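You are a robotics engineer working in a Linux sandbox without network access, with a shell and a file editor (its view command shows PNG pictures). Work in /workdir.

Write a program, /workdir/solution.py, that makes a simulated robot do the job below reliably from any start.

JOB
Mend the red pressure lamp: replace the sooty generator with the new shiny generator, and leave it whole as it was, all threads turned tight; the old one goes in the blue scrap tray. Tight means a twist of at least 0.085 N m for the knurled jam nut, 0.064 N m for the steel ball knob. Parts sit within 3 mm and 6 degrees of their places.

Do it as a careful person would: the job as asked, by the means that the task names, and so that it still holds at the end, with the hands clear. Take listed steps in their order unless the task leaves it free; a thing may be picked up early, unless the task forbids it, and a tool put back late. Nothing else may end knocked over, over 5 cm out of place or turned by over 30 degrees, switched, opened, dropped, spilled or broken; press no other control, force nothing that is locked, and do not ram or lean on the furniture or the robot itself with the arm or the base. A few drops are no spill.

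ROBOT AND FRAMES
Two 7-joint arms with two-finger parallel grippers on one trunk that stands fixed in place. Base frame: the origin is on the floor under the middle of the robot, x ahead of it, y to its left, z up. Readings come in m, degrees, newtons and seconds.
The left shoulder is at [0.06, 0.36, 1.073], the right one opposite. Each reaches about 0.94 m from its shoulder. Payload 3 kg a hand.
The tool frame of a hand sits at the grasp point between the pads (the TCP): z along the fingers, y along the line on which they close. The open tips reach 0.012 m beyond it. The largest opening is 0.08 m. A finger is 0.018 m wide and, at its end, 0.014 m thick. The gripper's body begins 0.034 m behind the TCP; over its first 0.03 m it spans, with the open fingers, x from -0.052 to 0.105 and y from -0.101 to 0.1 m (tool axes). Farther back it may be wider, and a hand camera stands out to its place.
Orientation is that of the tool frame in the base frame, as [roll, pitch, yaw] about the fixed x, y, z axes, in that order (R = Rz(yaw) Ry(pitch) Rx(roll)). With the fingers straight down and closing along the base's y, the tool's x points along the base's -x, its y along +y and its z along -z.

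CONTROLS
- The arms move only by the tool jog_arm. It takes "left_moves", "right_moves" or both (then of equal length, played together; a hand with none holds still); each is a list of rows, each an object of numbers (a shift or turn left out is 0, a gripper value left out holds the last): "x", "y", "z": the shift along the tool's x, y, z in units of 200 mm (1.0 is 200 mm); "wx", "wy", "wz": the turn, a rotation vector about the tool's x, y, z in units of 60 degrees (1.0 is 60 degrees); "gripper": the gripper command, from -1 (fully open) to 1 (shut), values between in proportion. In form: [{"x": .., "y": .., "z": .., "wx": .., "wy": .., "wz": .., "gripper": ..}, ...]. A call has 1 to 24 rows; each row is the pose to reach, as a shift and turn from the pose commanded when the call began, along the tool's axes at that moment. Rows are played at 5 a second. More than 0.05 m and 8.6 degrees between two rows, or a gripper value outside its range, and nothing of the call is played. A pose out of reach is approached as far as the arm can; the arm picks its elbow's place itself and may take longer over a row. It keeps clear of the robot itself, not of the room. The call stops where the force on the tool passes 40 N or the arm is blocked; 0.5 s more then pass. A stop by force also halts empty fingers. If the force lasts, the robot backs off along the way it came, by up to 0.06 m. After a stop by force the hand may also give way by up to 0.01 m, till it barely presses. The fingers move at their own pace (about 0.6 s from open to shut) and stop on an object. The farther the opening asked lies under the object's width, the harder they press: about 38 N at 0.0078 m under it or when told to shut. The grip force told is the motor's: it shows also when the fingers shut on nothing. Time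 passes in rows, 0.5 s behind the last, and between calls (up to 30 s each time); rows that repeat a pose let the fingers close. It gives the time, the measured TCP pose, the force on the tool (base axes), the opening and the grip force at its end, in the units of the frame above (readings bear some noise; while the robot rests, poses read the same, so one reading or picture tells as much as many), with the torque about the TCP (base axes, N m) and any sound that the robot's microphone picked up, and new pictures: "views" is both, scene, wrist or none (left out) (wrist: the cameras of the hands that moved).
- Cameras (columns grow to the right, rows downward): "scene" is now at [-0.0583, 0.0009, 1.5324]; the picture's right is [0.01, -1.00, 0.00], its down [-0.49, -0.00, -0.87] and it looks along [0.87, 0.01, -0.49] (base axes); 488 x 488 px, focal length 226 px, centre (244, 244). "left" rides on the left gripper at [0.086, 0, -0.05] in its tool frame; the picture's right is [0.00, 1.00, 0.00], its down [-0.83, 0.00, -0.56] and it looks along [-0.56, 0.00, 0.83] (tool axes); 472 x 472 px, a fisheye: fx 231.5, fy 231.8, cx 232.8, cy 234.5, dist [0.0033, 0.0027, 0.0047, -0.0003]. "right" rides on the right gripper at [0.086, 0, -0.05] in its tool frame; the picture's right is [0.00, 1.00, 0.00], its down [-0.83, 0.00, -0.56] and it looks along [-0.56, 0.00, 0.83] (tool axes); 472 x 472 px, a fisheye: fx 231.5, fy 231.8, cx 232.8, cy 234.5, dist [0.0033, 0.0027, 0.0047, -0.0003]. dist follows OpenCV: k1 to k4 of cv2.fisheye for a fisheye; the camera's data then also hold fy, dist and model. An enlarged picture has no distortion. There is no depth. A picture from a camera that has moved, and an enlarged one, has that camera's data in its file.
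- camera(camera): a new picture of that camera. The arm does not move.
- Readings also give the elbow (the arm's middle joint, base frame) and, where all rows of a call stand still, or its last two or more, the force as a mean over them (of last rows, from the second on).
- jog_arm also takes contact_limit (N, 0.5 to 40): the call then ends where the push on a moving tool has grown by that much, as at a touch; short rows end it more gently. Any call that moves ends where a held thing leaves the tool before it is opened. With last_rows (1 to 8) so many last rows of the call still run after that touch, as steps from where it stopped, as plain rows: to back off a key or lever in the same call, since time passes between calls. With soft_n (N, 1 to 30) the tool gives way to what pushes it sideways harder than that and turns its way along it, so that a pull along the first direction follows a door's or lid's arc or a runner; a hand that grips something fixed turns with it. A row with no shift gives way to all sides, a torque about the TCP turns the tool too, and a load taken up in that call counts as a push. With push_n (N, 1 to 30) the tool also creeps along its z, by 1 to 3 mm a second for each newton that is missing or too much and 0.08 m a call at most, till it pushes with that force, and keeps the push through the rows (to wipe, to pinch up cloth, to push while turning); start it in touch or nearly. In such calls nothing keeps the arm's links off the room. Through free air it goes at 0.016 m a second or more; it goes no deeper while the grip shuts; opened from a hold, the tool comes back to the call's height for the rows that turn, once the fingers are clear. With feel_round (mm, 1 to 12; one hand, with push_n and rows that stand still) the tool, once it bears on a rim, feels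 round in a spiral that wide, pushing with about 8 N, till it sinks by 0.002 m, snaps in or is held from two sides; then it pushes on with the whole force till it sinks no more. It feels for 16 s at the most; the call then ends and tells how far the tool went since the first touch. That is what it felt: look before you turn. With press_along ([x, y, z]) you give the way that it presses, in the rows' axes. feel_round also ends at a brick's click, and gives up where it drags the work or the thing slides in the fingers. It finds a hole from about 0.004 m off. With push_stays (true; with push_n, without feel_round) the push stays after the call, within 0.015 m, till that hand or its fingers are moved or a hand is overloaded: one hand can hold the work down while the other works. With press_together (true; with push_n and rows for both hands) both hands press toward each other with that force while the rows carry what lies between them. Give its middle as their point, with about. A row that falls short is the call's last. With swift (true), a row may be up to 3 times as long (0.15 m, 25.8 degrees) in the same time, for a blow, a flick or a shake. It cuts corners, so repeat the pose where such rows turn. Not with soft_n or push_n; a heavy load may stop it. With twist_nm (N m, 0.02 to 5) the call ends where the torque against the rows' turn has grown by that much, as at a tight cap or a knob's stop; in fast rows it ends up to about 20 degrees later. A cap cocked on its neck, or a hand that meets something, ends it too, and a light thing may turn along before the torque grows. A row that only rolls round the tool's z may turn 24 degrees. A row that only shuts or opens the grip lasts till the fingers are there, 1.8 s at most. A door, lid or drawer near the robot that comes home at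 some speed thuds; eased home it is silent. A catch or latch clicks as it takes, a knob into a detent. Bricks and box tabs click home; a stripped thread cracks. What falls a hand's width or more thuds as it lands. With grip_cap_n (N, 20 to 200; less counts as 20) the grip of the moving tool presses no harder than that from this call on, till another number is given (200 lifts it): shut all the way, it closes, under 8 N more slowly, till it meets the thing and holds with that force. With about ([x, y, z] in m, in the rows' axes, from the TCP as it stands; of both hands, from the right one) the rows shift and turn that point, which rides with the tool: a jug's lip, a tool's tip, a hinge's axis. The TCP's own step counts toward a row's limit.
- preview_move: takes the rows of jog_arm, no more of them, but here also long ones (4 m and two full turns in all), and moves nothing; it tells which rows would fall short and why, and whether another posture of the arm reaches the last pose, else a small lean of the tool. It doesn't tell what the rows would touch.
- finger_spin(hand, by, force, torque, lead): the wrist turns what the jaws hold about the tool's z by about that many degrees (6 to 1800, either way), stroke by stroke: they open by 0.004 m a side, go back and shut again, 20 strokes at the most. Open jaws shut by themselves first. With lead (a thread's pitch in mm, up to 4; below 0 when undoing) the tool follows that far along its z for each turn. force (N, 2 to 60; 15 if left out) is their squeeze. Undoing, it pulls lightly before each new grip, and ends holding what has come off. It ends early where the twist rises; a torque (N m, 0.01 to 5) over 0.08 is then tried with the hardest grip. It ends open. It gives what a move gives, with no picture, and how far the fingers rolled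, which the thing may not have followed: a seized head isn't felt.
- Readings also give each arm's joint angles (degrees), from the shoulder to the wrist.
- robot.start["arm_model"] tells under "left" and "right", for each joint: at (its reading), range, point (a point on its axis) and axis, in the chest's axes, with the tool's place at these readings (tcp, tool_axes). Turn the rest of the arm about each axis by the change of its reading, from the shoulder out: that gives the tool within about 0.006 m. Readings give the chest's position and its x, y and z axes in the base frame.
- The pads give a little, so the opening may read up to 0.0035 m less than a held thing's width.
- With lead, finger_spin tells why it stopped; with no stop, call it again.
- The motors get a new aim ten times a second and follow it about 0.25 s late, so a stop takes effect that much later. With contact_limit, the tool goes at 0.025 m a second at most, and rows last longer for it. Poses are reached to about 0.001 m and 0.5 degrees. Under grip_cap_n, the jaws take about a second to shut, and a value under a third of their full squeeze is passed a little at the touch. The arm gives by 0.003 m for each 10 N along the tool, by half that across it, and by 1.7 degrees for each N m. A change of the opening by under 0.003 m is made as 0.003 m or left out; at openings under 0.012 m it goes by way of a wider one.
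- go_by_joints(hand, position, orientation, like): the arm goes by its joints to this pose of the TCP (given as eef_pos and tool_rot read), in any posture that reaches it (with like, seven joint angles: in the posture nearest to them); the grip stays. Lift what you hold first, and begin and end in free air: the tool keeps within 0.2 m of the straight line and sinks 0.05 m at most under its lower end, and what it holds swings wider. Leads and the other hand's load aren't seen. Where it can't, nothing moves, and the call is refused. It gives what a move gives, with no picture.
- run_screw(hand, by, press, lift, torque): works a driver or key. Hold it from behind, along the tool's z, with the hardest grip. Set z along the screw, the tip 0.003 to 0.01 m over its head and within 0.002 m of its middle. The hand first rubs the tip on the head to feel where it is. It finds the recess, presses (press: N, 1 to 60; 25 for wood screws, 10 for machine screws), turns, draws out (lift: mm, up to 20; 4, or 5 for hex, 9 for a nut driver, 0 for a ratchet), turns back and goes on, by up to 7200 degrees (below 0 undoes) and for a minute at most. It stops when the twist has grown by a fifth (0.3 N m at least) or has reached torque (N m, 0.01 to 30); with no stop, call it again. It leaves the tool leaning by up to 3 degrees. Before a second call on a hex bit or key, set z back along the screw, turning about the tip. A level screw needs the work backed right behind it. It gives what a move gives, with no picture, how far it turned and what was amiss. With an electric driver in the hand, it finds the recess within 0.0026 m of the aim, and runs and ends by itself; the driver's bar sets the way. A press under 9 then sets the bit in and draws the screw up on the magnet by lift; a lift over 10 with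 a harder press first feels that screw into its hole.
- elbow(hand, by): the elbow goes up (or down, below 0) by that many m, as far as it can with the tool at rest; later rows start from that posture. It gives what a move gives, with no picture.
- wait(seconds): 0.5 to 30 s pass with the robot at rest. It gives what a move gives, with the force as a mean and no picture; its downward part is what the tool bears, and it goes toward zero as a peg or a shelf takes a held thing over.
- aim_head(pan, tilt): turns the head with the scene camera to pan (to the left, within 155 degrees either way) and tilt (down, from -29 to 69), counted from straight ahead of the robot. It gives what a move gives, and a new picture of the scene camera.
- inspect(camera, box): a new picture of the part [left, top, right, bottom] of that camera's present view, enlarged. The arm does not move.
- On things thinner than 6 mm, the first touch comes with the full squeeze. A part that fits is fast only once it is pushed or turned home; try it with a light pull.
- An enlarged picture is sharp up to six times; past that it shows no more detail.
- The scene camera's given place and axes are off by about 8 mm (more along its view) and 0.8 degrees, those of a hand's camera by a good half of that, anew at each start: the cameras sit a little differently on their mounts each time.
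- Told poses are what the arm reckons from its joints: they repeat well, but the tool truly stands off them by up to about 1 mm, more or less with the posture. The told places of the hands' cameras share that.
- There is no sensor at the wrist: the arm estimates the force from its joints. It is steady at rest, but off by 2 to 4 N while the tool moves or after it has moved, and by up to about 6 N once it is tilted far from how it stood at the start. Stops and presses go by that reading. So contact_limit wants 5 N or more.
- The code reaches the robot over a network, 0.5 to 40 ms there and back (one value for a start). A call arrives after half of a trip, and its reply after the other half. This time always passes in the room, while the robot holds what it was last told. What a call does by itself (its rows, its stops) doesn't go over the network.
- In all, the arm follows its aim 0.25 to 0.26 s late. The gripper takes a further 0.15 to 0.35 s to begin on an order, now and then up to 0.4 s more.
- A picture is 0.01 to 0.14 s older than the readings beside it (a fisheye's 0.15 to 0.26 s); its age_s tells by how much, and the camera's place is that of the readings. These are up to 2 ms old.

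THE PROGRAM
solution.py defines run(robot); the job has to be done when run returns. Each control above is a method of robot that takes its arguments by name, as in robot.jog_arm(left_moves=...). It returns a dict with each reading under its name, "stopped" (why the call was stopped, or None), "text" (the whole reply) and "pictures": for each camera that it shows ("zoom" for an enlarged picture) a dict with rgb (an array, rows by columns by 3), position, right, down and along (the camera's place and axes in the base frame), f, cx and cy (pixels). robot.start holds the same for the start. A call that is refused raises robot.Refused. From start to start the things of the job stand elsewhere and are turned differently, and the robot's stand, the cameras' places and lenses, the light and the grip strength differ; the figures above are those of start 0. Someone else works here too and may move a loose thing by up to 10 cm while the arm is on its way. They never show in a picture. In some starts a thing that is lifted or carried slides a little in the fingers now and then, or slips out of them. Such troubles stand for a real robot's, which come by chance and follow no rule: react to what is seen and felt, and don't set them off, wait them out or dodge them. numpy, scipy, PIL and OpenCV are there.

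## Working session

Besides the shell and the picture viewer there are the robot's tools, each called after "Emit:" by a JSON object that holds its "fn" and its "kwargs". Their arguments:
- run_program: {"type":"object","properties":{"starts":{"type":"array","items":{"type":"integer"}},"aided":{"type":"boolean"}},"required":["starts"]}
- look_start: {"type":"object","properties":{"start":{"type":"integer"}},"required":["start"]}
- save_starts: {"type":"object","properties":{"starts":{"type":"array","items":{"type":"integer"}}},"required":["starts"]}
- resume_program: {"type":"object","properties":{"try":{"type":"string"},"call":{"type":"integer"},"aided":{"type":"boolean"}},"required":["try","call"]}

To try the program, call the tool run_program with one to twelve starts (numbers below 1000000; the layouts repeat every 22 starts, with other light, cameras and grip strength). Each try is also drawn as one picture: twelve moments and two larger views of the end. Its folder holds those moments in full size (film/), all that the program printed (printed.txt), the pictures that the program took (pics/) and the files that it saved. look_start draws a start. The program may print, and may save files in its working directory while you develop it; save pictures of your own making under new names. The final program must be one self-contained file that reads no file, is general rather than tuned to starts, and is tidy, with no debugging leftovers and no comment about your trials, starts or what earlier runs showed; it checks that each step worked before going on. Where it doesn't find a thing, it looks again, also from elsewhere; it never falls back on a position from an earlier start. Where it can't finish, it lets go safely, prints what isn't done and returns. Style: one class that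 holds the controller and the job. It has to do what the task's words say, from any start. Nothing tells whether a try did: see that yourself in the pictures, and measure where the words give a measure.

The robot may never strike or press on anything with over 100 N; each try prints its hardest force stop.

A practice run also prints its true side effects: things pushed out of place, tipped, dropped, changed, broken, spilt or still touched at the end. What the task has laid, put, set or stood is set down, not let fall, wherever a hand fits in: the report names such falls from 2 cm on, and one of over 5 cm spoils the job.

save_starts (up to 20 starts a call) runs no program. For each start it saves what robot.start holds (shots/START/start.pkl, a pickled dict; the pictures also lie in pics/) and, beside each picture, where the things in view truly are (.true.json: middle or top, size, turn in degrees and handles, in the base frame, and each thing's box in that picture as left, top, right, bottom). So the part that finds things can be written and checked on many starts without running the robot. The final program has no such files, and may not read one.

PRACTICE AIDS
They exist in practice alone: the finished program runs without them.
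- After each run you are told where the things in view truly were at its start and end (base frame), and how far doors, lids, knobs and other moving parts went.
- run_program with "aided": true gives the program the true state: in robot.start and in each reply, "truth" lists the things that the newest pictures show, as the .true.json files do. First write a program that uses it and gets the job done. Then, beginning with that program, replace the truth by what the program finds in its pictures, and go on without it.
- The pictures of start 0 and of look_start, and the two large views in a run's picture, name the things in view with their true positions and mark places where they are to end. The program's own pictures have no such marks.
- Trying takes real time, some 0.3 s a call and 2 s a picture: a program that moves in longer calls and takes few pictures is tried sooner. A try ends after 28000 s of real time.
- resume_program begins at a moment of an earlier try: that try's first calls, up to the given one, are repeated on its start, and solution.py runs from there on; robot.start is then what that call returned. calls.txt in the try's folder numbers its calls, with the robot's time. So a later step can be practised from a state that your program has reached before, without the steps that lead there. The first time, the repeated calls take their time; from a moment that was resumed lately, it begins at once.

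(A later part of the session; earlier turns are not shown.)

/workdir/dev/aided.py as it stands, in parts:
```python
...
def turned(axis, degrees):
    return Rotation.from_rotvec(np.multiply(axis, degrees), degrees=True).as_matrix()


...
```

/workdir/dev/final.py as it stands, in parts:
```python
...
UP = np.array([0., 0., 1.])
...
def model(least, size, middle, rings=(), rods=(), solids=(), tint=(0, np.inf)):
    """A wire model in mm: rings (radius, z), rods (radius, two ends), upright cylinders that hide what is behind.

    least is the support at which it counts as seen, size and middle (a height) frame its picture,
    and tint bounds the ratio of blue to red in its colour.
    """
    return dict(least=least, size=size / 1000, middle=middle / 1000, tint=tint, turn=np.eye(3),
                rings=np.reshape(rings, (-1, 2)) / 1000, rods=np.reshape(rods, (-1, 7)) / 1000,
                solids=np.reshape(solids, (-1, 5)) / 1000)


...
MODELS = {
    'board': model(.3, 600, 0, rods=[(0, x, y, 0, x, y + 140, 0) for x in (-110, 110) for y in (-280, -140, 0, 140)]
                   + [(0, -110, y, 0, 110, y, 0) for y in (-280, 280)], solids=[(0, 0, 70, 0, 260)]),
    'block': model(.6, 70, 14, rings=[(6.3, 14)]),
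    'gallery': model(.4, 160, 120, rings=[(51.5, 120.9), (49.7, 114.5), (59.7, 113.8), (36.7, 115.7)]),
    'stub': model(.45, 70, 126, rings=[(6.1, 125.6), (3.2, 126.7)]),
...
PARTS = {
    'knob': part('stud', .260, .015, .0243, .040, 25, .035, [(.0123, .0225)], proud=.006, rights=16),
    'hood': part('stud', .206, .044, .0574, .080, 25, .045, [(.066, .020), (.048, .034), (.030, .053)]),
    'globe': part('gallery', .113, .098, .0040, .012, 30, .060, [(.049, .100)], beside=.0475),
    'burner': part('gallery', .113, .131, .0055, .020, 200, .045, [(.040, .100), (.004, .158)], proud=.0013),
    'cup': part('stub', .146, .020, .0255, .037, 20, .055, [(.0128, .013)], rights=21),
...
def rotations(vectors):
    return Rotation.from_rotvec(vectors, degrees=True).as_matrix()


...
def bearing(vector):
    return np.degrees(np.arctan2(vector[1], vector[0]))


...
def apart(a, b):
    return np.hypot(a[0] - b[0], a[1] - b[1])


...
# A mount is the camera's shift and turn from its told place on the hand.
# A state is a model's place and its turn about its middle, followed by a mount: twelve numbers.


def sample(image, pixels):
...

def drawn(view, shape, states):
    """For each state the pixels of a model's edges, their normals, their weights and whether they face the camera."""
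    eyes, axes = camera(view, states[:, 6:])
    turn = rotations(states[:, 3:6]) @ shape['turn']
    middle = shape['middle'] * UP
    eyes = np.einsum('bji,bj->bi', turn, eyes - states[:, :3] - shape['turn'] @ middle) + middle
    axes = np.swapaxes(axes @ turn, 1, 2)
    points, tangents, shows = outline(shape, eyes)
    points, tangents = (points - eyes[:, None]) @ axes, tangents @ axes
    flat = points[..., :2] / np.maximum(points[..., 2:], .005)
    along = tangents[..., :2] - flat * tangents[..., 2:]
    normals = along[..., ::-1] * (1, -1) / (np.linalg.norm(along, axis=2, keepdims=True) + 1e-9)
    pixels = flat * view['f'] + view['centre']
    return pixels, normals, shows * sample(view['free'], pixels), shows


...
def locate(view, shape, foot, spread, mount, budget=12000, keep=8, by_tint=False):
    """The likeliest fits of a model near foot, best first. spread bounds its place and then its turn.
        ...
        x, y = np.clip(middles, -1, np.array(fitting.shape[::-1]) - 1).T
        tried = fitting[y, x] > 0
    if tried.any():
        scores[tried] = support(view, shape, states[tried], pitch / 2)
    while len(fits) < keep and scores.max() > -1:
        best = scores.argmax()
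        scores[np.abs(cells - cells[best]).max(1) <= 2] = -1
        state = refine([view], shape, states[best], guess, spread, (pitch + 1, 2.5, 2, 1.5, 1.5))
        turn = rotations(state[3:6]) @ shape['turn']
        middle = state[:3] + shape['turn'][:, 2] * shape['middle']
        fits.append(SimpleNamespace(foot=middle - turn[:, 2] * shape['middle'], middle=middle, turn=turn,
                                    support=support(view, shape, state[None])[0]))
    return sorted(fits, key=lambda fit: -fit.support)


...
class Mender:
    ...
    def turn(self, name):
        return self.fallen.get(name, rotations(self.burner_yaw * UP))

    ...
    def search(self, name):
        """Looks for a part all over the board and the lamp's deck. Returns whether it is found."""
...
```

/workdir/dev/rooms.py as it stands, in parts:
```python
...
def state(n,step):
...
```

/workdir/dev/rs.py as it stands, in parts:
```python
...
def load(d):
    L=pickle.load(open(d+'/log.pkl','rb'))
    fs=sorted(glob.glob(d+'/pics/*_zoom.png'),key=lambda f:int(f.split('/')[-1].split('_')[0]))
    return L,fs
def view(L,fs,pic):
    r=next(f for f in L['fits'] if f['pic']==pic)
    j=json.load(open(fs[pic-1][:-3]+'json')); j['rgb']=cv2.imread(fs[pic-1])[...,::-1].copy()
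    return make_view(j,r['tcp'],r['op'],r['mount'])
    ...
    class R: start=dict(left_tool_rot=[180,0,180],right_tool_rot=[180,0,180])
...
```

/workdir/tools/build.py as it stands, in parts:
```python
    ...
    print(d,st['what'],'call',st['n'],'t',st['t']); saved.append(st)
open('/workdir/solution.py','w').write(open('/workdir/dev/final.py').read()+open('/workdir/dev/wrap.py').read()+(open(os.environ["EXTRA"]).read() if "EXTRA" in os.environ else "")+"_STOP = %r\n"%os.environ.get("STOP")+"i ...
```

```bash
cd /workdir && cat dev/mock.py; cat dev/faults.py
```

```text
import sys, json, pickle, importlib
import numpy as np
from types import SimpleNamespace as NS
from scipy.spatial.transform import Rotation as Rot
sys.path.insert(0,'/workdir/dev')
import final as F
from final import UP, PARTS, MODELS, rotations, toward, apart, level

def truth(n):
    T={}
    import glob
    for f in glob.glob(f'/workdir/shots/{n}/pics/*.true.json'):
        for t in json.load(open(f))['things']: T[t['name']]=t
    return T

class Mock:
    class Refused(Exception): pass
    def __init__(s,n,fault=None):
        s.start=pickle.load(open(f'/workdir/shots/{n}/start.pkl','rb'))
        T=truth(n); s.T=T; s.fault=fault
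        s.L=np.array([*T['steel ball knob']['centre'][:2],.832]); s.yaw=T['red lamp fount']['yaw']+90 if 'red lamp fount' in T else 0
        s.byaw=0.
        s.G=s.L-.027*toward(s.yaw)
        s.block=s.L+F.BLOCK
        s.P={k:(s.G if p.base=='stub' else s.L)+p.seat*UP for k,p in PARTS.items()}
        s.P['new generator']=s.L+F.BOARD_PLACES['new generator']
        s.Q={k:np.eye(3) for k in PARTS}
        t=T['scrap']; s.tray=NS(middle=level(t['top'],.85),yaw=t['yaw'],covered=0,misfit=0)
        s.p={h:np.array(s.start[h+'_eef_pos']) for h in F.SHOULDERS}
        s.R={h:Rot.from_euler('xyz',s.start[h+'_tool_rot'],degrees=True).as_matrix() for h in F.SHOULDERS}
        s.op={h:.08 for h in F.SHOULDERS}; s.held={h:None for h in F.SHOULDERS}; s.gf={h:0 for h in F.SHOULDERS}
        s.t=0; s.n=0; s.tw=0; s.rows=[]; s.looks=0; s.fixed={'nut','burner','knob'}; s.strokes=0; s.step=''
    def reply(s,stopped=None,text=''):
        s.n+=1
        r=dict(stopped=stopped,text=text,time_s=s.t)
        for h in s.p:
            r.update({h+'_eef_pos':list(s.p[h]),h+'_tool_rot':list(Rot.from_matrix(s.R[h]).as_euler('xyz',degrees=True)),h+'_opening':s.op[h],h+'_gripper_force':s.gf[h],h+'_ft_force':[0,0,0],h+'_joint angles':[0,0,8,0,0,0,0]})
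        if s.fault: s.fault(s)
        return r
    def floor(s,name,f):
        if F.lean(s.Q[name])>1 or name=='old generator':
            return .832+.115*(apart(f,s.L)<.06)+F.foot_height(name,s.Q[name])
        base=s.G if PARTS[name].base=='stub' else s.L
        if apart(f,base)<.004: return .832+PARTS[name].seat+PARTS[name].proud
        if apart(f,s.L)<.06: return .832+.115
        if name=='burner' and apart(f,s.block)<.004: return .835
        if name=='new generator': return .836
        return .832
    def settle(s,k):
        l=F.lean(s.Q[k]); ax=s.Q[k][:,2]
        if l<max(PARTS[k].rights+1,8): s.Q[k]=np.eye(3)
        elif l>160: s.Q[k]=rotations([0,180,0])
        else: s.Q[k]=rotations(F.bearing(ax)*UP)@rotations([0,90,0])
        if l>1: s.P[k][2]=s.floor(k,s.P[k])
    def gripto(s,h,w):
        if s.held[h]:
            if w>s.op[h]:
                k=s.held[h][0]; s.settle(k)
                if k=='old generator' and h=='right': s.tray.covered=.05; s.laid=s.P[k]+s.Q[k][:,2]*.041-s.tray.middle; s.P[k]=np.array([0,0,0.])
                s.held[h]=None; s.op[h]=w; s.gf[h]=0
            return
        c=[]
        for k,f in s.P.items():
            p=PARTS[k]; ax=s.Q[k][:,2]; t=np.clip((s.p[h]-f)@ax,0,p.length) if ax[2]<.9 else p.grip
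            c.append((np.linalg.norm(f+t*ax+p.beside*toward(F.bearing(s.R[h][:,1])-180)-s.p[h]),k))
        d,k=min(c); wd=PARTS[k].length if abs(s.Q[k][:,2]@s.R[h][:,1])>np.sin(np.arctan2(PARTS[k].length,PARTS[k].width)) else PARTS[k].width
        if d<.012 and w<wd<s.op[h]:
            if 60<F.lean(s.Q[k])<120:
                sk=rotations(F.wrap(2*(F.bearing(s.R[h][:,1])-F.bearing(s.Q[k][:,2])+90*(wd!=PARTS[k].length)))/2*UP); s.Q[k]=sk@s.Q[k]; s.P[k]=s.p[h]+sk@(s.P[k]-s.p[h])
            s.held[h]=(k,s.R[h].T@(s.P[k]-s.p[h]),s.R[h].T@s.Q[k]); s.op[h]=wd; s.gf[h]=30
        else: s.op[h]=max(w,0); s.gf[h]=30 if w<=0 else 0
    def jog_arm(s,left_moves=None,right_moves=None,**k):
        h='left' if left_moves else 'right'; rows=left_moves or right_moves
        assert 1<=len(rows)<=24
        p0,R0=s.p[h].copy(),s.R[h].copy()
        if 'push_n' in k:
            s.P['burner'][2]=.832+.113; s.t+=3; return s.reply(text='heard: snap')
        for r in rows:
            p=p0+R0@np.array([r.get(a,0)*.2 for a in 'xyz']); R=R0@rotations([r.get('w'+a,0)*60 for a in 'xyz'])
            if np.linalg.norm(p-s.p[h])>.05 or np.linalg.norm(F.rotation_vector(R.T@s.R[h]))>8.6: raise s.Refused('row too long %s'%s.step)
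            s.t+=max(.2,np.linalg.norm(p-s.p[h])/.025 if 'contact_limit' in k else 0)
            if 'gripper' in r:
                assert -1<=r['gripper']<=1
                s.gripto(h,(1-r['gripper'])*.04)
            stop=False
            if s.held[h]:
                name,off,q=s.held[h]; f=p+R@off; s.Q[name]=R@q
                if name=='nut' and ('contact_limit' not in k) and apart(f,s.G)<.004 and f[2]<.832+.13:
                    turn=F.rotation_vector(R@s.R[h].T)[2]
                    if 'twist_nm' in k and s.P['nut'][2]<=.832+.1161 and turn<0: return s.reply('the torque grew by the amount asked')
                    s.P['nut'][2]=np.clip(s.P['nut'][2]+turn/360*.0014,.832+.116,.832+.1215)
                    s.held[h]=(name,R.T@(s.P['nut']-p),q)
                else:
                    if F.lean(s.Q[name])<8 and name!='old generator': s.Q[name]=np.eye(3)
                    z=s.floor(name,f)
                    if 'contact_limit' in k and p[2]<s.p[h][2] and f[2]<z: p[2]+=z-f[2]; f[2]=z; stop=True
                    if name=='old generator' and h=='right' and p[2]<.832+.016: p[2]=.832+.016; stop=True
                    s.P[name]=f
            elif h=='right' and 'contact_limit' in k and apart(p,s.L)<.06 and p[2]<.832+.130: p[2]=.832+.130; stop=True
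            s.p[h],s.R[h]=p,R
            s.rows.append((s.step,h,p.copy(),R.copy(),s.op[h],s.held[h],{a:b.copy() for a,b in s.P.items()}))
            if stop: return s.reply('push grew as much as asked')
        s.t+=.5
        return s.reply()
    def wait(s,seconds): s.t+=seconds; return s.reply()
    def go_by_joints(s,**k): return s.reply()
    def finger_spin(s,hand,by,lead,torque=None):
        s.held['left']=None; s.op['left']=.032; s.t+=30
        s.P['knob'][2]=.832+(.266 if by<0 else .26); s.p['left'][2]=s.P['knob'][2]+.015
        return s.reply('it has come off its thread' if by<0 else 'the twist at the wrist rose')
    def inspect(s,camera,box):
        assert 0<=box[0]<box[2]<=472 and 0<=box[1]<box[3]<=472,box
        s.looks+=1; s.n+=1
        A=F.CAMERA_AXES@s.R[camera].T
        return dict(pictures=dict(zoom=dict(rgb=np.zeros((64,64,3),np.uint8),right=A[0],down=A[1],along=A[2],f=100.,cx=32,cy=32)),stopped=None,text='')

def install(m):
    def which(shape): return next(k for k,v in MODELS.items() if v['rings'] is shape['rings'] and v['tint']==shape['tint'])
    def locate(view,shape,foot,spread,mount,budget=0,keep=8,by_tint=False):
        k=which(shape)
        true={'board':m.L,'block':m.block,'gallery':m.L,'stub':m.G,'stud':m.L}.get(k); Q=np.eye(3)
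        if true is None: true=m.P[k]; Q=m.Q[k]
        sp=np.pad(np.array(spread,float),(0,3))[:3]
        mid=true+Q[:,2]*shape['middle']; gm=foot+shape['turn'][:,2]*shape['middle']
        ok=np.all(np.abs(mid-gm)<sp+.005) and abs(F.lean(Q)-F.lean(shape['turn']))<10
        mid=np.where(sp>0,mid,gm) if ok else gm+.001
        turn=rotations((m.byaw if k=='board' else m.yaw)*UP) if not (k=='burner' and m.held['left']) else shape['turn']
        if F.lean(shape['turn'])>1: turn=Q if ok else shape['turn']
        return [NS(foot=mid-turn[:,2]*shape['middle'],middle=mid,turn=turn,support=.8 if ok else .1)]
    F.locate=locate
    F.find_hood=lambda v,mt: m.P['hood']+.003
    F.find_tray=lambda v,z: NS(**vars(m.tray))
    F.has_tint=lambda *a: True
    F.refine=lambda views,shape,state,*a: state

def play(n,fault=None):
    m=Mock(n,fault); install(m); j=F.Mender(m); m.job=j
    at=j.attempt
    def attempt(what,step):
        m.step=what; return at(what,step)
    j.attempt=attempt
    j.run()
    return m

def clear(m):
    out={}
    for step,h,p,R,op,held,P in m.rows[::2]:
        pts=F.arm_points(h,p,R,op)
        cols=[('lamp',m.L+rotations(m.yaw*UP)@[x,y,z],r,0) for x,y,z,r,_ in F.LAMP_BODY]
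        near=[k for k,f in P.items() if np.linalg.norm((f+PARTS[k].grip*UP-p)[:2])<.012+PARTS[k].beside]
        cols+=[(k,f+z*UP,r,f[2]) for k,f in P.items() if k not in near for r,z in PARTS[k].columns]
        g={}
        for k,top,r,lo in cols:
            g[k]=min(g.get(k,9),np.maximum(np.linalg.norm(pts[:,:2]-top[:2],axis=1)-r,pts[:,2]-top[2]).min())
        x,y,z=(pts-m.L).T
        g['card']=np.maximum(np.maximum(.3-y,z-.27),np.abs(x)-.115).min(); g['lantern']=np.maximum(.2-x,z-.3).min()
        if held and held[0]!='old generator':
            k=held[0]; f=P[k]
            for k2,top,r,lo in cols:
                if apart(f,top)>.012 and k2!=k:
                    g['held-'+k2]=min(g.get('held-'+k2,9),max(apart(f,top)-r-PARTS[k].columns[0][0],f[2]-top[2]))
        o=out.setdefault((step,h),{})
        for k,v in g.items(): o[k]=min(o.get(k,9),v)
        y=R[:,1]; lean=np.degrees(np.arcsin(abs(y[2]))); tilt=np.degrees(np.arccos(np.clip(-R[2,2],-1,1)))
        if held and h=='left':
            o['lean']=min(o.get('lean',0),-min(abs(tilt),max(abs(tilt-45),lean))/1000)
    return out

if __name__=='__main__':
    for n in map(int,sys.argv[1:]):
        m=play(n); print(n,m.L,'calls',m.n,'looks',m.looks,'t',round(m.t))
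        for k,o in clear(m).items():
            b={a:round(v*1000) for a,v in o.items() if v<.012 and not (a=='lean' and v>-.001)}
            if b: print('   ',k,b)
import sys; sys.path.insert(0,'dev')
from mock import *
def mover(name,step,d):
    def f(m):
        if not getattr(m,'done',0) and m.step==step and apart(m.p['left'],m.P[name])<.07 and m.p['left'][2]-m.P[name][2]-PARTS[name].grip<.09:
            m.done=1; m.P[name]=m.P[name]+d; print('  moved',name,m.P[name]-m.L)
    return f
def slip(name,step,z):
    def f(m):
        if not getattr(m,'done',0) and m.step==step and m.held['left'] and z(m.P[name]-m.L):
            m.done=1; m.held['left']=None; m.op['left']=0; m.P[name][2]=m.floor(name,m.P[name]); print('  slipped',name,m.P[name]-m.L)
    return f
def drop(name,step,z,to,lean,yaw):
    def f(m):
        h='right' if name=='old generator' else 'left'
        if not getattr(m,'done',0) and m.step==step and m.held[h] and m.P[name][2]-m.L[2]>z:
            m.done=1; m.held[h]=None; m.op[h]=0; m.Q[name]=rotations(yaw*UP)@rotations([0,lean,0]); m.P[name]=m.L+[*to,0]-m.Q[name][:,2]*PARTS[name].length/2; m.P[name][2]=m.floor(name,m.P[name]); print('  dropped',name,to,lean,yaw)
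    return f
def play2(n,c):
    import io,contextlib
    r0=F.Mender.shift_held
    def rs(self):
        h=self.held['left']; foot,yaw,tilt=h.end; print('hold',round(h.yaw),h.tilt,'w',round(h.width*1000),'->',np.round((foot-self.board)*1000).astype(int),round(yaw),tilt); r0(self)
    F.Mender.shift_held=rs
    m=play(n,c); F.Mender.shift_held=r0
    print('   calls',m.n,{k:np.round((v-m.L)*1000).astype(int).tolist() for k,v in m.P.items() if k!='old generator' and np.linalg.norm(v-(m.G if PARTS[k].base=='stub' else m.L)-PARTS[k].seat*UP)>.002})
cases=[mover('knob','tighten the knob',[.05,-.01,0]),mover('hood','fit the hood',[.06,-.03,0]),mover('nut','tighten the jam nut',[-.05,-.06,-.115]),
 mover('cup','fit the cup',[.03,.07,-.115]),mover('cup','fit the cup',[-.02,.03,0]),mover('globe','fit the globe',[0,-.04,0]),mover('burner','fit the burner',[0,-.05,-.003]),mover('new generator','fit the new generator',[.05,.02,0]),
 slip('knob','take off the knob',lambda f:f[1]>.08),slip('hood','take off the hood',lambda f:f[2]>.22),slip('globe','take off the globe',lambda f:f[2]>.13),slip('burner','pull the burner',lambda f:f[2]>.13),
 slip('cup','take off the cup',lambda f:f[2]>.16),slip('nut','unscrew the jam nut',lambda f:f[2]>.14),slip('new generator','fit the new generator',lambda f:f[2]>.01),
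 slip('nut','tighten the jam nut',lambda f:f[2]>.13),slip('cup','fit the cup',lambda f:f[2]>.13),slip('burner','fit the burner',lambda f:f[2]>.02),slip('globe','fit the globe',lambda f:f[2]>.02),slip('hood','fit the hood',lambda f:f[2]>.02),slip('knob','tighten the knob',lambda f:f[2]>.02)]
if __name__=='__main__':
    for c in cases: play2(3,c)
```

```bash
cd /workdir && cat > /tmp/tilt.py <<'E'
import sys; sys.path.insert(0,'/workdir/dev')
from rs import *
import re
for d in sys.argv[1:]:
    L,fs=load(d); txt=open(d+'/log.txt').read(); seen=set(); o=[]
    for r in L['fits']:
        if not r['held'] or r['pic'] in seen or r['name'] not in ('globe','hood','burner','new generator'): continue
        seen.add(r['pic'])
        if len(seen)>14: break
        v=view(L,fs,r['pic']); sh=dict(MODELS[r['name']],turn=r['turn']); tw=5*(r['name']=='burner')
        t=time.process_time()
        a=locate(v,sh,r['guess'],[.002,.002,.001,0,0,tw],r['mount'])[0]
        b=locate(v,sh,r['guess']-.005*UP,[.004,.004,.01,7,7,tw],r['mount'])[0]
        ax=b.turn[:,2]; rv=np.degrees(np.cross(UP,ax)); y=v['tool'][:,1]
        tt=re.search(r'pic %d .*tilt (\d+)'%r['pic'],txt)
        print(d[9:],r['pic'],r['name'][:5],'%.2f %.2f'%(a.support,b.support),'about y %.1f other %.1f'%(rv@y,rv@np.cross(UP,y)),'true',tt and tt.group(1),'df',np.round((b.foot-a.foot)*1000,1),'cpu %.1f'%(time.process_time()-t))
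E
OMP_NUM_THREADS=1 python3 /tmp/tilt.py runs/043_start12 runs/043_start16 runs/043_start4 runs/043_start9
```

```text
start12 18 hood 0.80 0.81 about y -0.3 other 0.6 true 0 df [ 0.  -0.1 -0. ] cpu 0.1
start12 19 hood 0.84 0.84 about y 0.0 other 0.3 true 0 df [ 0.  -0.1 -0. ] cpu 0.1
start12 25 globe 0.85 0.90 about y -1.0 other 0.3 true 1 df [-0.9 -0.5  0.1] cpu 0.4
start12 26 globe 0.61 0.92 about y -4.8 other 0.0 true 5 df [-4.6 -4.6 -1.4] cpu 0.3
start12 28 globe 0.63 0.93 about y -4.6 other -0.6 true 5 df [-4.1 -4.6 -1.2] cpu 0.4
start12 29 globe 0.59 0.92 about y -4.9 other -0.1 true 5 df [-3.9 -4.2 -1.2] cpu 0.4
start12 31 globe 0.64 0.94 about y -4.5 other -0.4 true 5 df [-3.9 -4.6 -1.3] cpu 0.4
start12 32 globe 0.60 0.93 about y -4.8 other -0.1 true 5 df [-3.7 -4.2 -1.3] cpu 0.4
start12 34 globe 0.64 0.94 about y -4.5 other -0.4 true 5 df [-3.3 -3.9 -1.2] cpu 0.4
start12 35 globe 0.61 0.92 about y -4.9 other -0.0 true 5 df [-3.2 -3.1 -1.3] cpu 0.4
start12 37 globe 0.64 0.94 about y -4.2 other -0.6 true 4 df [-3.2 -3.7 -1.2] cpu 0.4
start12 38 globe 0.59 0.92 about y -4.8 other -0.1 true 5 df [-3.6 -4.1 -1.1] cpu 0.4
start12 40 globe 0.64 0.93 about y -4.2 other -0.6 true 4 df [-3.1 -3.7 -1.1] cpu 0.4
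start12 41 globe 0.60 0.92 about y -4.9 other -0.2 true 5 df [-3.3 -3.6 -1.1] cpu 0.4
start16 18 hood 0.83 0.82 about y -4.2 other -1.7 true 4 df [0.  0.1 0.1] cpu 0.3
start16 19 hood 0.86 0.85 about y 0.1 other 0.0 true 0 df [ 0.1 -0.1  0.1] cpu 0.3
start16 23 globe 0.87 0.90 about y -0.4 other -0.1 true 0 df [-0.7 -0.7  0. ] cpu 0.4
start16 24 globe 0.84 0.92 about y -0.2 other -0.1 true 0 df [-0.9 -0.9 -0.1] cpu 0.4
start16 28 burne 0.58 0.47 about y -1.7 other 5.6 true 0 df [ 2.8 -9.3 -0.7] cpu 0.7
start16 29 burne 0.71 0.76 about y -0.2 other -0.3 true 0 df [ 0.5  0.1 -0.4] cpu 0.7
start4 18 hood 0.82 0.79 about y -0.4 other -0.3 true 1 df [ 0.  -0.   0.4] cpu 0.2
start4 19 hood 0.65 0.79 about y -0.1 other 0.2 true 0 df [-0.4 -0.3 -1.5] cpu 0.2
start4 26 globe 0.51 0.91 about y -2.1 other 0.1 true 2 df [-3.7  2.   6.6] cpu 0.4
start4 27 globe 0.80 0.85 about y -2.4 other 1.0 true 2 df [-2.  -1.6 -0.9] cpu 0.4
start4 31 burne 0.57 0.68 about y -0.1 other -0.8 true 0 df [ 2.1  0.6 -1.5] cpu 0.7
start4 32 burne 0.69 0.72 about y 0.2 other 0.2 true 0 df [ 0.4 -0.4 -0.8] cpu 0.7
start4 49 new g 0.60 0.60 about y 0.1 other 1.4 true 0 df [ 0.1 -0.6  0.5] cpu 0.3
start4 50 new g 0.69 0.69 about y -0.5 other 0.1 true 1 df [-0.   0.2 -0.1] cpu 0.4
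start4 96 burne 0.75 0.74 about y 0.5 other 0.1 true 0 df [ 0.9  0.1 -1.3] cpu 0.7
start4 97 burne 0.53 0.57 about y 1.3 other -0.0 true 0 df [-1.6  0.4 -1.2] cpu 0.7
start4 101 globe 0.90 0.91 about y 0.1 other -0.1 true 0 df [0.2 0.1 0.2] cpu 0.4
start4 102 globe 0.79 0.80 about y 0.2 other 0.1 true 0 df [ 0.2  0.1 -0. ] cpu 0.4
start4 110 hood 0.62 0.80 about y -0.6 other 0.6 true 1 df [-0.4 -0.6 -2.3] cpu 0.1
start4 111 hood 0.76 0.82 about y 1.6 other 0.5 true 0 df [-0.4  0.1  0.1] cpu 0.2
start9 18 hood 0.83 0.83 about y -0.5 other -0.1 true 0 df [0.1 0.  0.2] cpu 0.2
start9 19 hood 0.77 0.79 about y -1.9 other 0.3 true 0 df [ 0.1 -0.2 -0.3] cpu 0.2
start9 23 globe 0.90 0.91 about y -0.2 other -0.6 true 1 df [-0.2 -0.4  0.1] cpu 0.3
start9 24 globe 0.89 0.90 about y -0.3 other -0.3 true 0 df [-0.3 -0.6 -0.3] cpu 0.4
start9 28 burne 0.61 0.44 about y -5.5 other 3.6 true 0 df [ 9.1 -6.6  5.1] cpu 0.6
start9 29 burne 0.73 0.76 about y -0.7 other -0.3 true 1 df [ 0.1 -0.5 -0.4] cpu 0.6
start9 46 new g 0.58 0.54 about y 3.7 other -0.3 true 0 df [-1.9 -3.   3.2] cpu 0.3
start9 47 new g 0.62 0.62 about y -0.4 other 0.1 true 0 df [ 0.1  0.4 -0. ] cpu 0.4
start9 94 burne 0.74 0.74 about y -0.3 other -0.2 true 0 df [ 1.2 -0.4 -1.5] cpu 0.6
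start9 95 burne 0.52 0.58 about y -4.3 other -0.9 true 0 df [10.7  0.5 -3.4] cpu 0.6
start9 99 globe 0.91 0.92 about y -0.0 other 0.1 true 0 df [ 0.4 -0.1  0.1] cpu 0.4
start9 100 globe 0.82 0.83 about y -0.2 other -0.1 true 0 df [ 0.2 -0.2 -0.1] cpu 0.4
start9 104 hood 0.70 0.80 about y -0.2 other 0.5 true 0 df [ 0.1 -0.8 -2.6] cpu 0.2
start9 105 hood 0.68 0.87 about y -0.1 other 0.2 true 0 df [-0.5  0.1  2.9] cpu 0.2
```

```bash
cd /workdir && cp dev/final.py dev/final_v3.py && python3 - <<'E'
import re
p='dev/final.py'; s=open(p).read()
s=s.replace("""middle=middle / 1000, tint=tint, turn=np.eye(3),
""","""middle=middle / 1000, tint=tint, turn=np.eye(3), yaw=0,
""")
s=s.replace("""# A state is a model's place and its turn about its middle, followed by a mount: twelve numbers.
""","""# A state is a model's place and its turn about its middle, followed by a mount: twelve numbers.
# That turn is counted about the base's axes, swung by the model's yaw.
""")
s=s.replace("""def drawn(view, shape, states):""","""def turned(shape, states):
    return rotations(states[..., 3:6] @ rotations(-shape['yaw'] * UP)) @ shape['turn']


def drawn(view, shape, states):""")
s=s.replace("""    turn = rotations(states[:, 3:6]) @ shape['turn']
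    middle = shape['middle'] * UP
""","""    turn, middle = turned(shape, states), shape['middle'] * UP
""")
s=s.replace("""        turn = rotations(state[3:6]) @ shape['turn']
        middle = state[:3] + shape['turn'][:, 2] * shape['middle']
""","""        turn, middle = turned(shape, state), state[:3] + shape['turn'][:, 2] * shape['middle']
""")
open(p,'w').write(s)
E
cat > /tmp/tilt2.py <<'E'
import sys; sys.path.insert(0,'/workdir/dev')
from rs import *
import re
rng=np.random.default_rng(0); R={}
for d in sys.argv[1:]:
    L,fs=load(d); txt=open(d+'/log.txt').read(); seen=set()
    for r in L['fits']:
        n=r['name']
        if not r['held'] or r['pic'] in seen or n not in ('globe','hood','burner','new generator'): continue
        seen.add(r['pic'])
        v=view(L,fs,r['pic']); yaw=bearing(v['tool'][:,1])-90; g=PARTS[n].grip
        sh=dict(MODELS[n],turn=r['turn'],yaw=yaw,middle=g); tw=5*(n=='burner')
        tt=re.search(r'pic %d .*tilt (\d+)'%r['pic'],txt)
        def fits(sh,foot):
            return [locate(v,sh,foot-dr*UP,[.002,.002,sp,0,tip,tw],r['mount'])[0] for dr,sp,tip in ((0,.001,0),(.007,.012,0),(.005,.01,8))]
        a,b,c=fits(sh,r['guess']); ref=b if b.support>a.support+.06 else a
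        tip=lambda f: np.degrees(np.cross(UP,f.turn[:,2]))@v['tool'][:,1]
        T=rotations(rng.choice([-5,5])*v['tool'][:,1]); sh2=dict(sh,turn=T@ref.turn); f2=ref.foot+g*(ref.turn[:,2]-sh2['turn'][:,2])+.002*UP
        a2,b2,c2=fits(sh2,f2)
        R.setdefault(n,[]).append('%s/%d t%s  gain %.2f tip %.1f df %.1f | tipped: gain %.2f tip %.1f df %.1f dz %.1f'%(d[14:],r['pic'],tt and tt.group(1),c.support-max(a.support,b.support),tip(c),apart(c.foot,ref.foot)*1000,c2.support-max(a2.support,b2.support),tip(c2),apart(c2.foot,ref.foot)*1000,(c2.foot-ref.foot)[2]*1000))
for n,o in R.items():
    print(n); print('\n'.join(o))
E
OMP_NUM_THREADS=1 python3 /tmp/tilt2.py runs/043_start16 runs/043_start4 runs/043_start9 runs/043_start2 runs/041_start13
```

```text
hood
16/18 t4  gain 0.01 tip -2.8 df 0.4 | tipped: gain 0.40 tip -4.1 df 0.1 dz 0.1
16/19 t0  gain -0.00 tip 0.2 df 0.1 | tipped: gain 0.27 tip 0.2 df 0.1 dz 0.0
4/18 t1  gain -0.03 tip -0.4 df 0.1 | tipped: gain 0.28 tip -0.2 df 0.1 dz 0.1
4/19 t0  gain -0.00 tip 0.0 df 0.0 | tipped: gain 0.27 tip -1.5 df 0.3 dz -0.3
4/110 t1  gain -0.00 tip -0.7 df 0.3 | tipped: gain 0.17 tip -0.5 df 0.2 dz -0.1
4/111 t0  gain 0.01 tip 1.5 df 0.5 | tipped: gain 0.23 tip 1.7 df 0.5 dz 0.2
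9/18 t0  gain -0.00 tip -0.5 df 0.2 | tipped: gain 0.20 tip -0.6 df 0.1 dz 0.2
9/19 t0  gain -0.00 tip -0.0 df 0.1 | tipped: gain 0.19 tip 0.0 df 0.0 dz -0.0
9/104 t0  gain 0.03 tip 2.1 df 0.8 | tipped: gain 0.25 tip 2.0 df 0.7 dz 1.1
9/105 t0  gain 0.00 tip -0.1 df 0.1 | tipped: gain 0.29 tip -0.0 df 0.1 dz 0.0
2/18 t1  gain -0.01 tip -0.8 df 0.1 | tipped: gain 0.24 tip -0.8 df 0.1 dz 0.0
2/19 t0  gain -0.00 tip -0.1 df 0.1 | tipped: gain 0.29 tip -0.1 df 0.0 dz -0.0
2/101 t0  gain 0.03 tip -1.2 df 0.4 | tipped: gain 0.07 tip -0.5 df 0.3 dz 2.1
2/102 t1  gain 0.00 tip -0.6 df 0.0 | tipped: gain 0.27 tip -0.6 df 0.0 dz 0.1
13/18 t1  gain 0.02 tip -1.4 df 0.4 | tipped: gain 0.24 tip -1.4 df 0.5 dz -0.2
13/19 t0  gain 0.02 tip -2.0 df 1.3 | tipped: gain 0.26 tip 0.6 df 0.1 dz -0.2
13/101 t1  gain 0.00 tip -0.9 df 0.2 | tipped: gain 0.27 tip -0.8 df 0.2 dz -0.0
13/102 t0  gain 0.00 tip 1.6 df 0.3 | tipped: gain 0.22 tip 1.6 df 0.4 dz -2.0
globe
16/23 t0  gain 0.02 tip -0.3 df 1.0 | tipped: gain 0.41 tip -0.4 df 1.0 dz 0.1
16/24 t0  gain 0.07 tip -0.2 df 1.3 | tipped: gain 0.23 tip -0.2 df 1.3 dz 0.1
4/26 t2  gain 0.15 tip -1.9 df 1.2 | tipped: gain 0.23 tip -1.9 df 1.3 dz 0.6
4/27 t2  gain 0.09 tip -2.0 df 2.3 | tipped: gain 0.42 tip -2.0 df 2.3 dz 0.7
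4/101 t0  gain 0.00 tip 0.2 df 0.3 | tipped: gain 0.32 tip 0.1 df 0.3 dz 0.2
4/102 t0  gain 0.00 tip 0.2 df 0.2 | tipped: gain 0.20 tip 0.2 df 0.3 dz 0.0
9/23 t1  gain 0.01 tip 0.0 df 0.4 | tipped: gain 0.34 tip -0.1 df 0.4 dz 0.3
9/24 t0  gain 0.01 tip -0.3 df 0.6 | tipped: gain 0.22 tip -0.4 df 0.7 dz -0.0
9/99 t0  gain 0.00 tip -0.0 df 0.2 | tipped: gain 0.34 tip -0.1 df 0.2 dz 0.2
9/100 t0  gain 0.00 tip -0.2 df 0.0 | tipped: gain 0.20 tip -0.2 df 0.1 dz 0.1
2/23 t1  gain 0.01 tip -0.4 df 0.5 | tipped: gain 0.27 tip -0.5 df 0.6 dz 0.5
2/24 t0  gain 0.04 tip -0.4 df 0.9 | tipped: gain 0.26 tip -0.5 df 0.9 dz 0.1
2/96 t0  gain -0.00 tip -0.0 df 0.1 | tipped: gain 0.27 tip -0.2 df 0.1 dz 0.1
2/97 t0  gain -0.00 tip -0.2 df 0.0 | tipped: gain 0.24 tip -0.2 df 0.0 dz 0.0
13/23 t1  gain 0.05 tip -0.6 df 0.9 | tipped: gain 0.34 tip -0.6 df 0.9 dz 0.6
13/24 t1  gain 0.04 tip -0.8 df 1.3 | tipped: gain 0.15 tip -0.8 df 1.3 dz 0.2
13/96 t0  gain -0.01 tip 0.5 df 0.5 | tipped: gain 0.30 tip 0.4 df 0.5 dz -0.3
13/97 t0  gain -0.00 tip 0.2 df 0.1 | tipped: gain 0.15 tip 0.3 df 0.2 dz -0.1
burner
16/28 t0  gain 0.06 tip -2.3 df 7.0 | tipped: gain 0.06 tip -2.5 df 6.5 dz -1.7
16/29 t0  gain 0.01 tip -0.3 df 0.5 | tipped: gain 0.10 tip -0.3 df 0.5 dz 0.1
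4/31 t0  gain 0.03 tip -5.4 df 13.9 | tipped: gain 0.28 tip -0.5 df 2.0 dz -0.8
4/32 t0  gain -0.00 tip -0.2 df 0.4 | tipped: gain 0.26 tip -0.0 df 0.2 dz -0.3
4/96 t0  gain -0.03 tip 0.0 df 0.7 | tipped: gain 0.34 tip 0.2 df 0.7 dz -0.6
4/97 t0  gain 0.01 tip -0.2 df 0.5 | tipped: gain 0.23 tip -1.9 df 5.0 dz -2.2
9/28 t0  gain 0.01 tip -7.8 df 17.1 | tipped: gain 0.00 tip -8.1 df 17.4 dz -3.7
9/29 t1  gain -0.02 tip -1.3 df 1.1 | tipped: gain 0.26 tip -0.8 df 0.1 dz -0.2
9/94 t0  gain -0.01 tip -0.8 df 1.1 | tipped: gain 0.31 tip -0.7 df 1.1 dz -0.7
9/95 t0  gain 0.14 tip -5.5 df 12.4 | tipped: gain 0.19 tip -4.0 df 9.4 dz -3.2
2/28 t0  gain 0.02 tip -7.5 df 17.3 | tipped: gain -0.04 tip -8.6 df 19.7 dz 6.4
2/29 t0  gain -0.01 tip 0.0 df 0.3 | tipped: gain 0.13 tip -0.1 df 0.2 dz -0.1
2/91 t0  gain -0.05 tip -0.2 df 0.6 | tipped: gain 0.12 tip -0.2 df 0.6 dz -0.4
2/92 t0  gain 0.01 tip -4.9 df 11.9 | tipped: gain -0.03 tip -1.1 df 2.9 dz -0.9
13/28 t0  gain 0.00 tip -8.6 df 19.5 | tipped: gain 0.07 tip -0.8 df 1.2 dz -0.4
13/29 t1  gain 0.02 tip -1.0 df 0.8 | tipped: gain 0.28 tip -1.0 df 1.0 dz -0.4
13/91 t0  gain -0.03 tip -0.4 df 1.0 | tipped: gain 0.19 tip -0.4 df 1.2 dz -0.5
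13/92 t0  gain 0.10 tip -0.9 df 2.1 | tipped: gain 0.33 tip -0.9 df 2.0 dz -0.8
new generator
4/49 t0  gain -0.00 tip -0.3 df 0.1 | tipped: gain 0.09 tip 0.2 df 0.6 dz 0.5
4/50 t1  gain -0.00 tip -0.7 df 0.1 | tipped: gain 0.15 tip -0.4 df 0.2 dz -0.1
9/46 t0  gain -0.03 tip 0.7 df 0.2 | tipped: gain 0.08 tip 0.8 df 0.4 dz -0.1
9/47 t0  gain 0.00 tip -0.3 df 0.2 | tipped: gain 0.06 tip -0.9 df 0.6 dz 0.1
2/46 t1  gain -0.00 tip 0.8 df 0.1 | tipped: gain 0.10 tip 0.4 df 0.0 dz 0.1
2/47 t0  gain 0.00 tip -0.0 df 0.1 | tipped: gain 0.04 tip -0.3 df 0.0 dz 0.1
13/46 t0  gain -0.04 tip -0.0 df 0.5 | tipped: gain 0.09 tip 0.9 df 0.2 dz -0.0
13/47 t0  gain -0.02 tip 0.2 df 1.1 | tipped: gain 0.09 tip -0.0 df 0.8 dz -0.1
```

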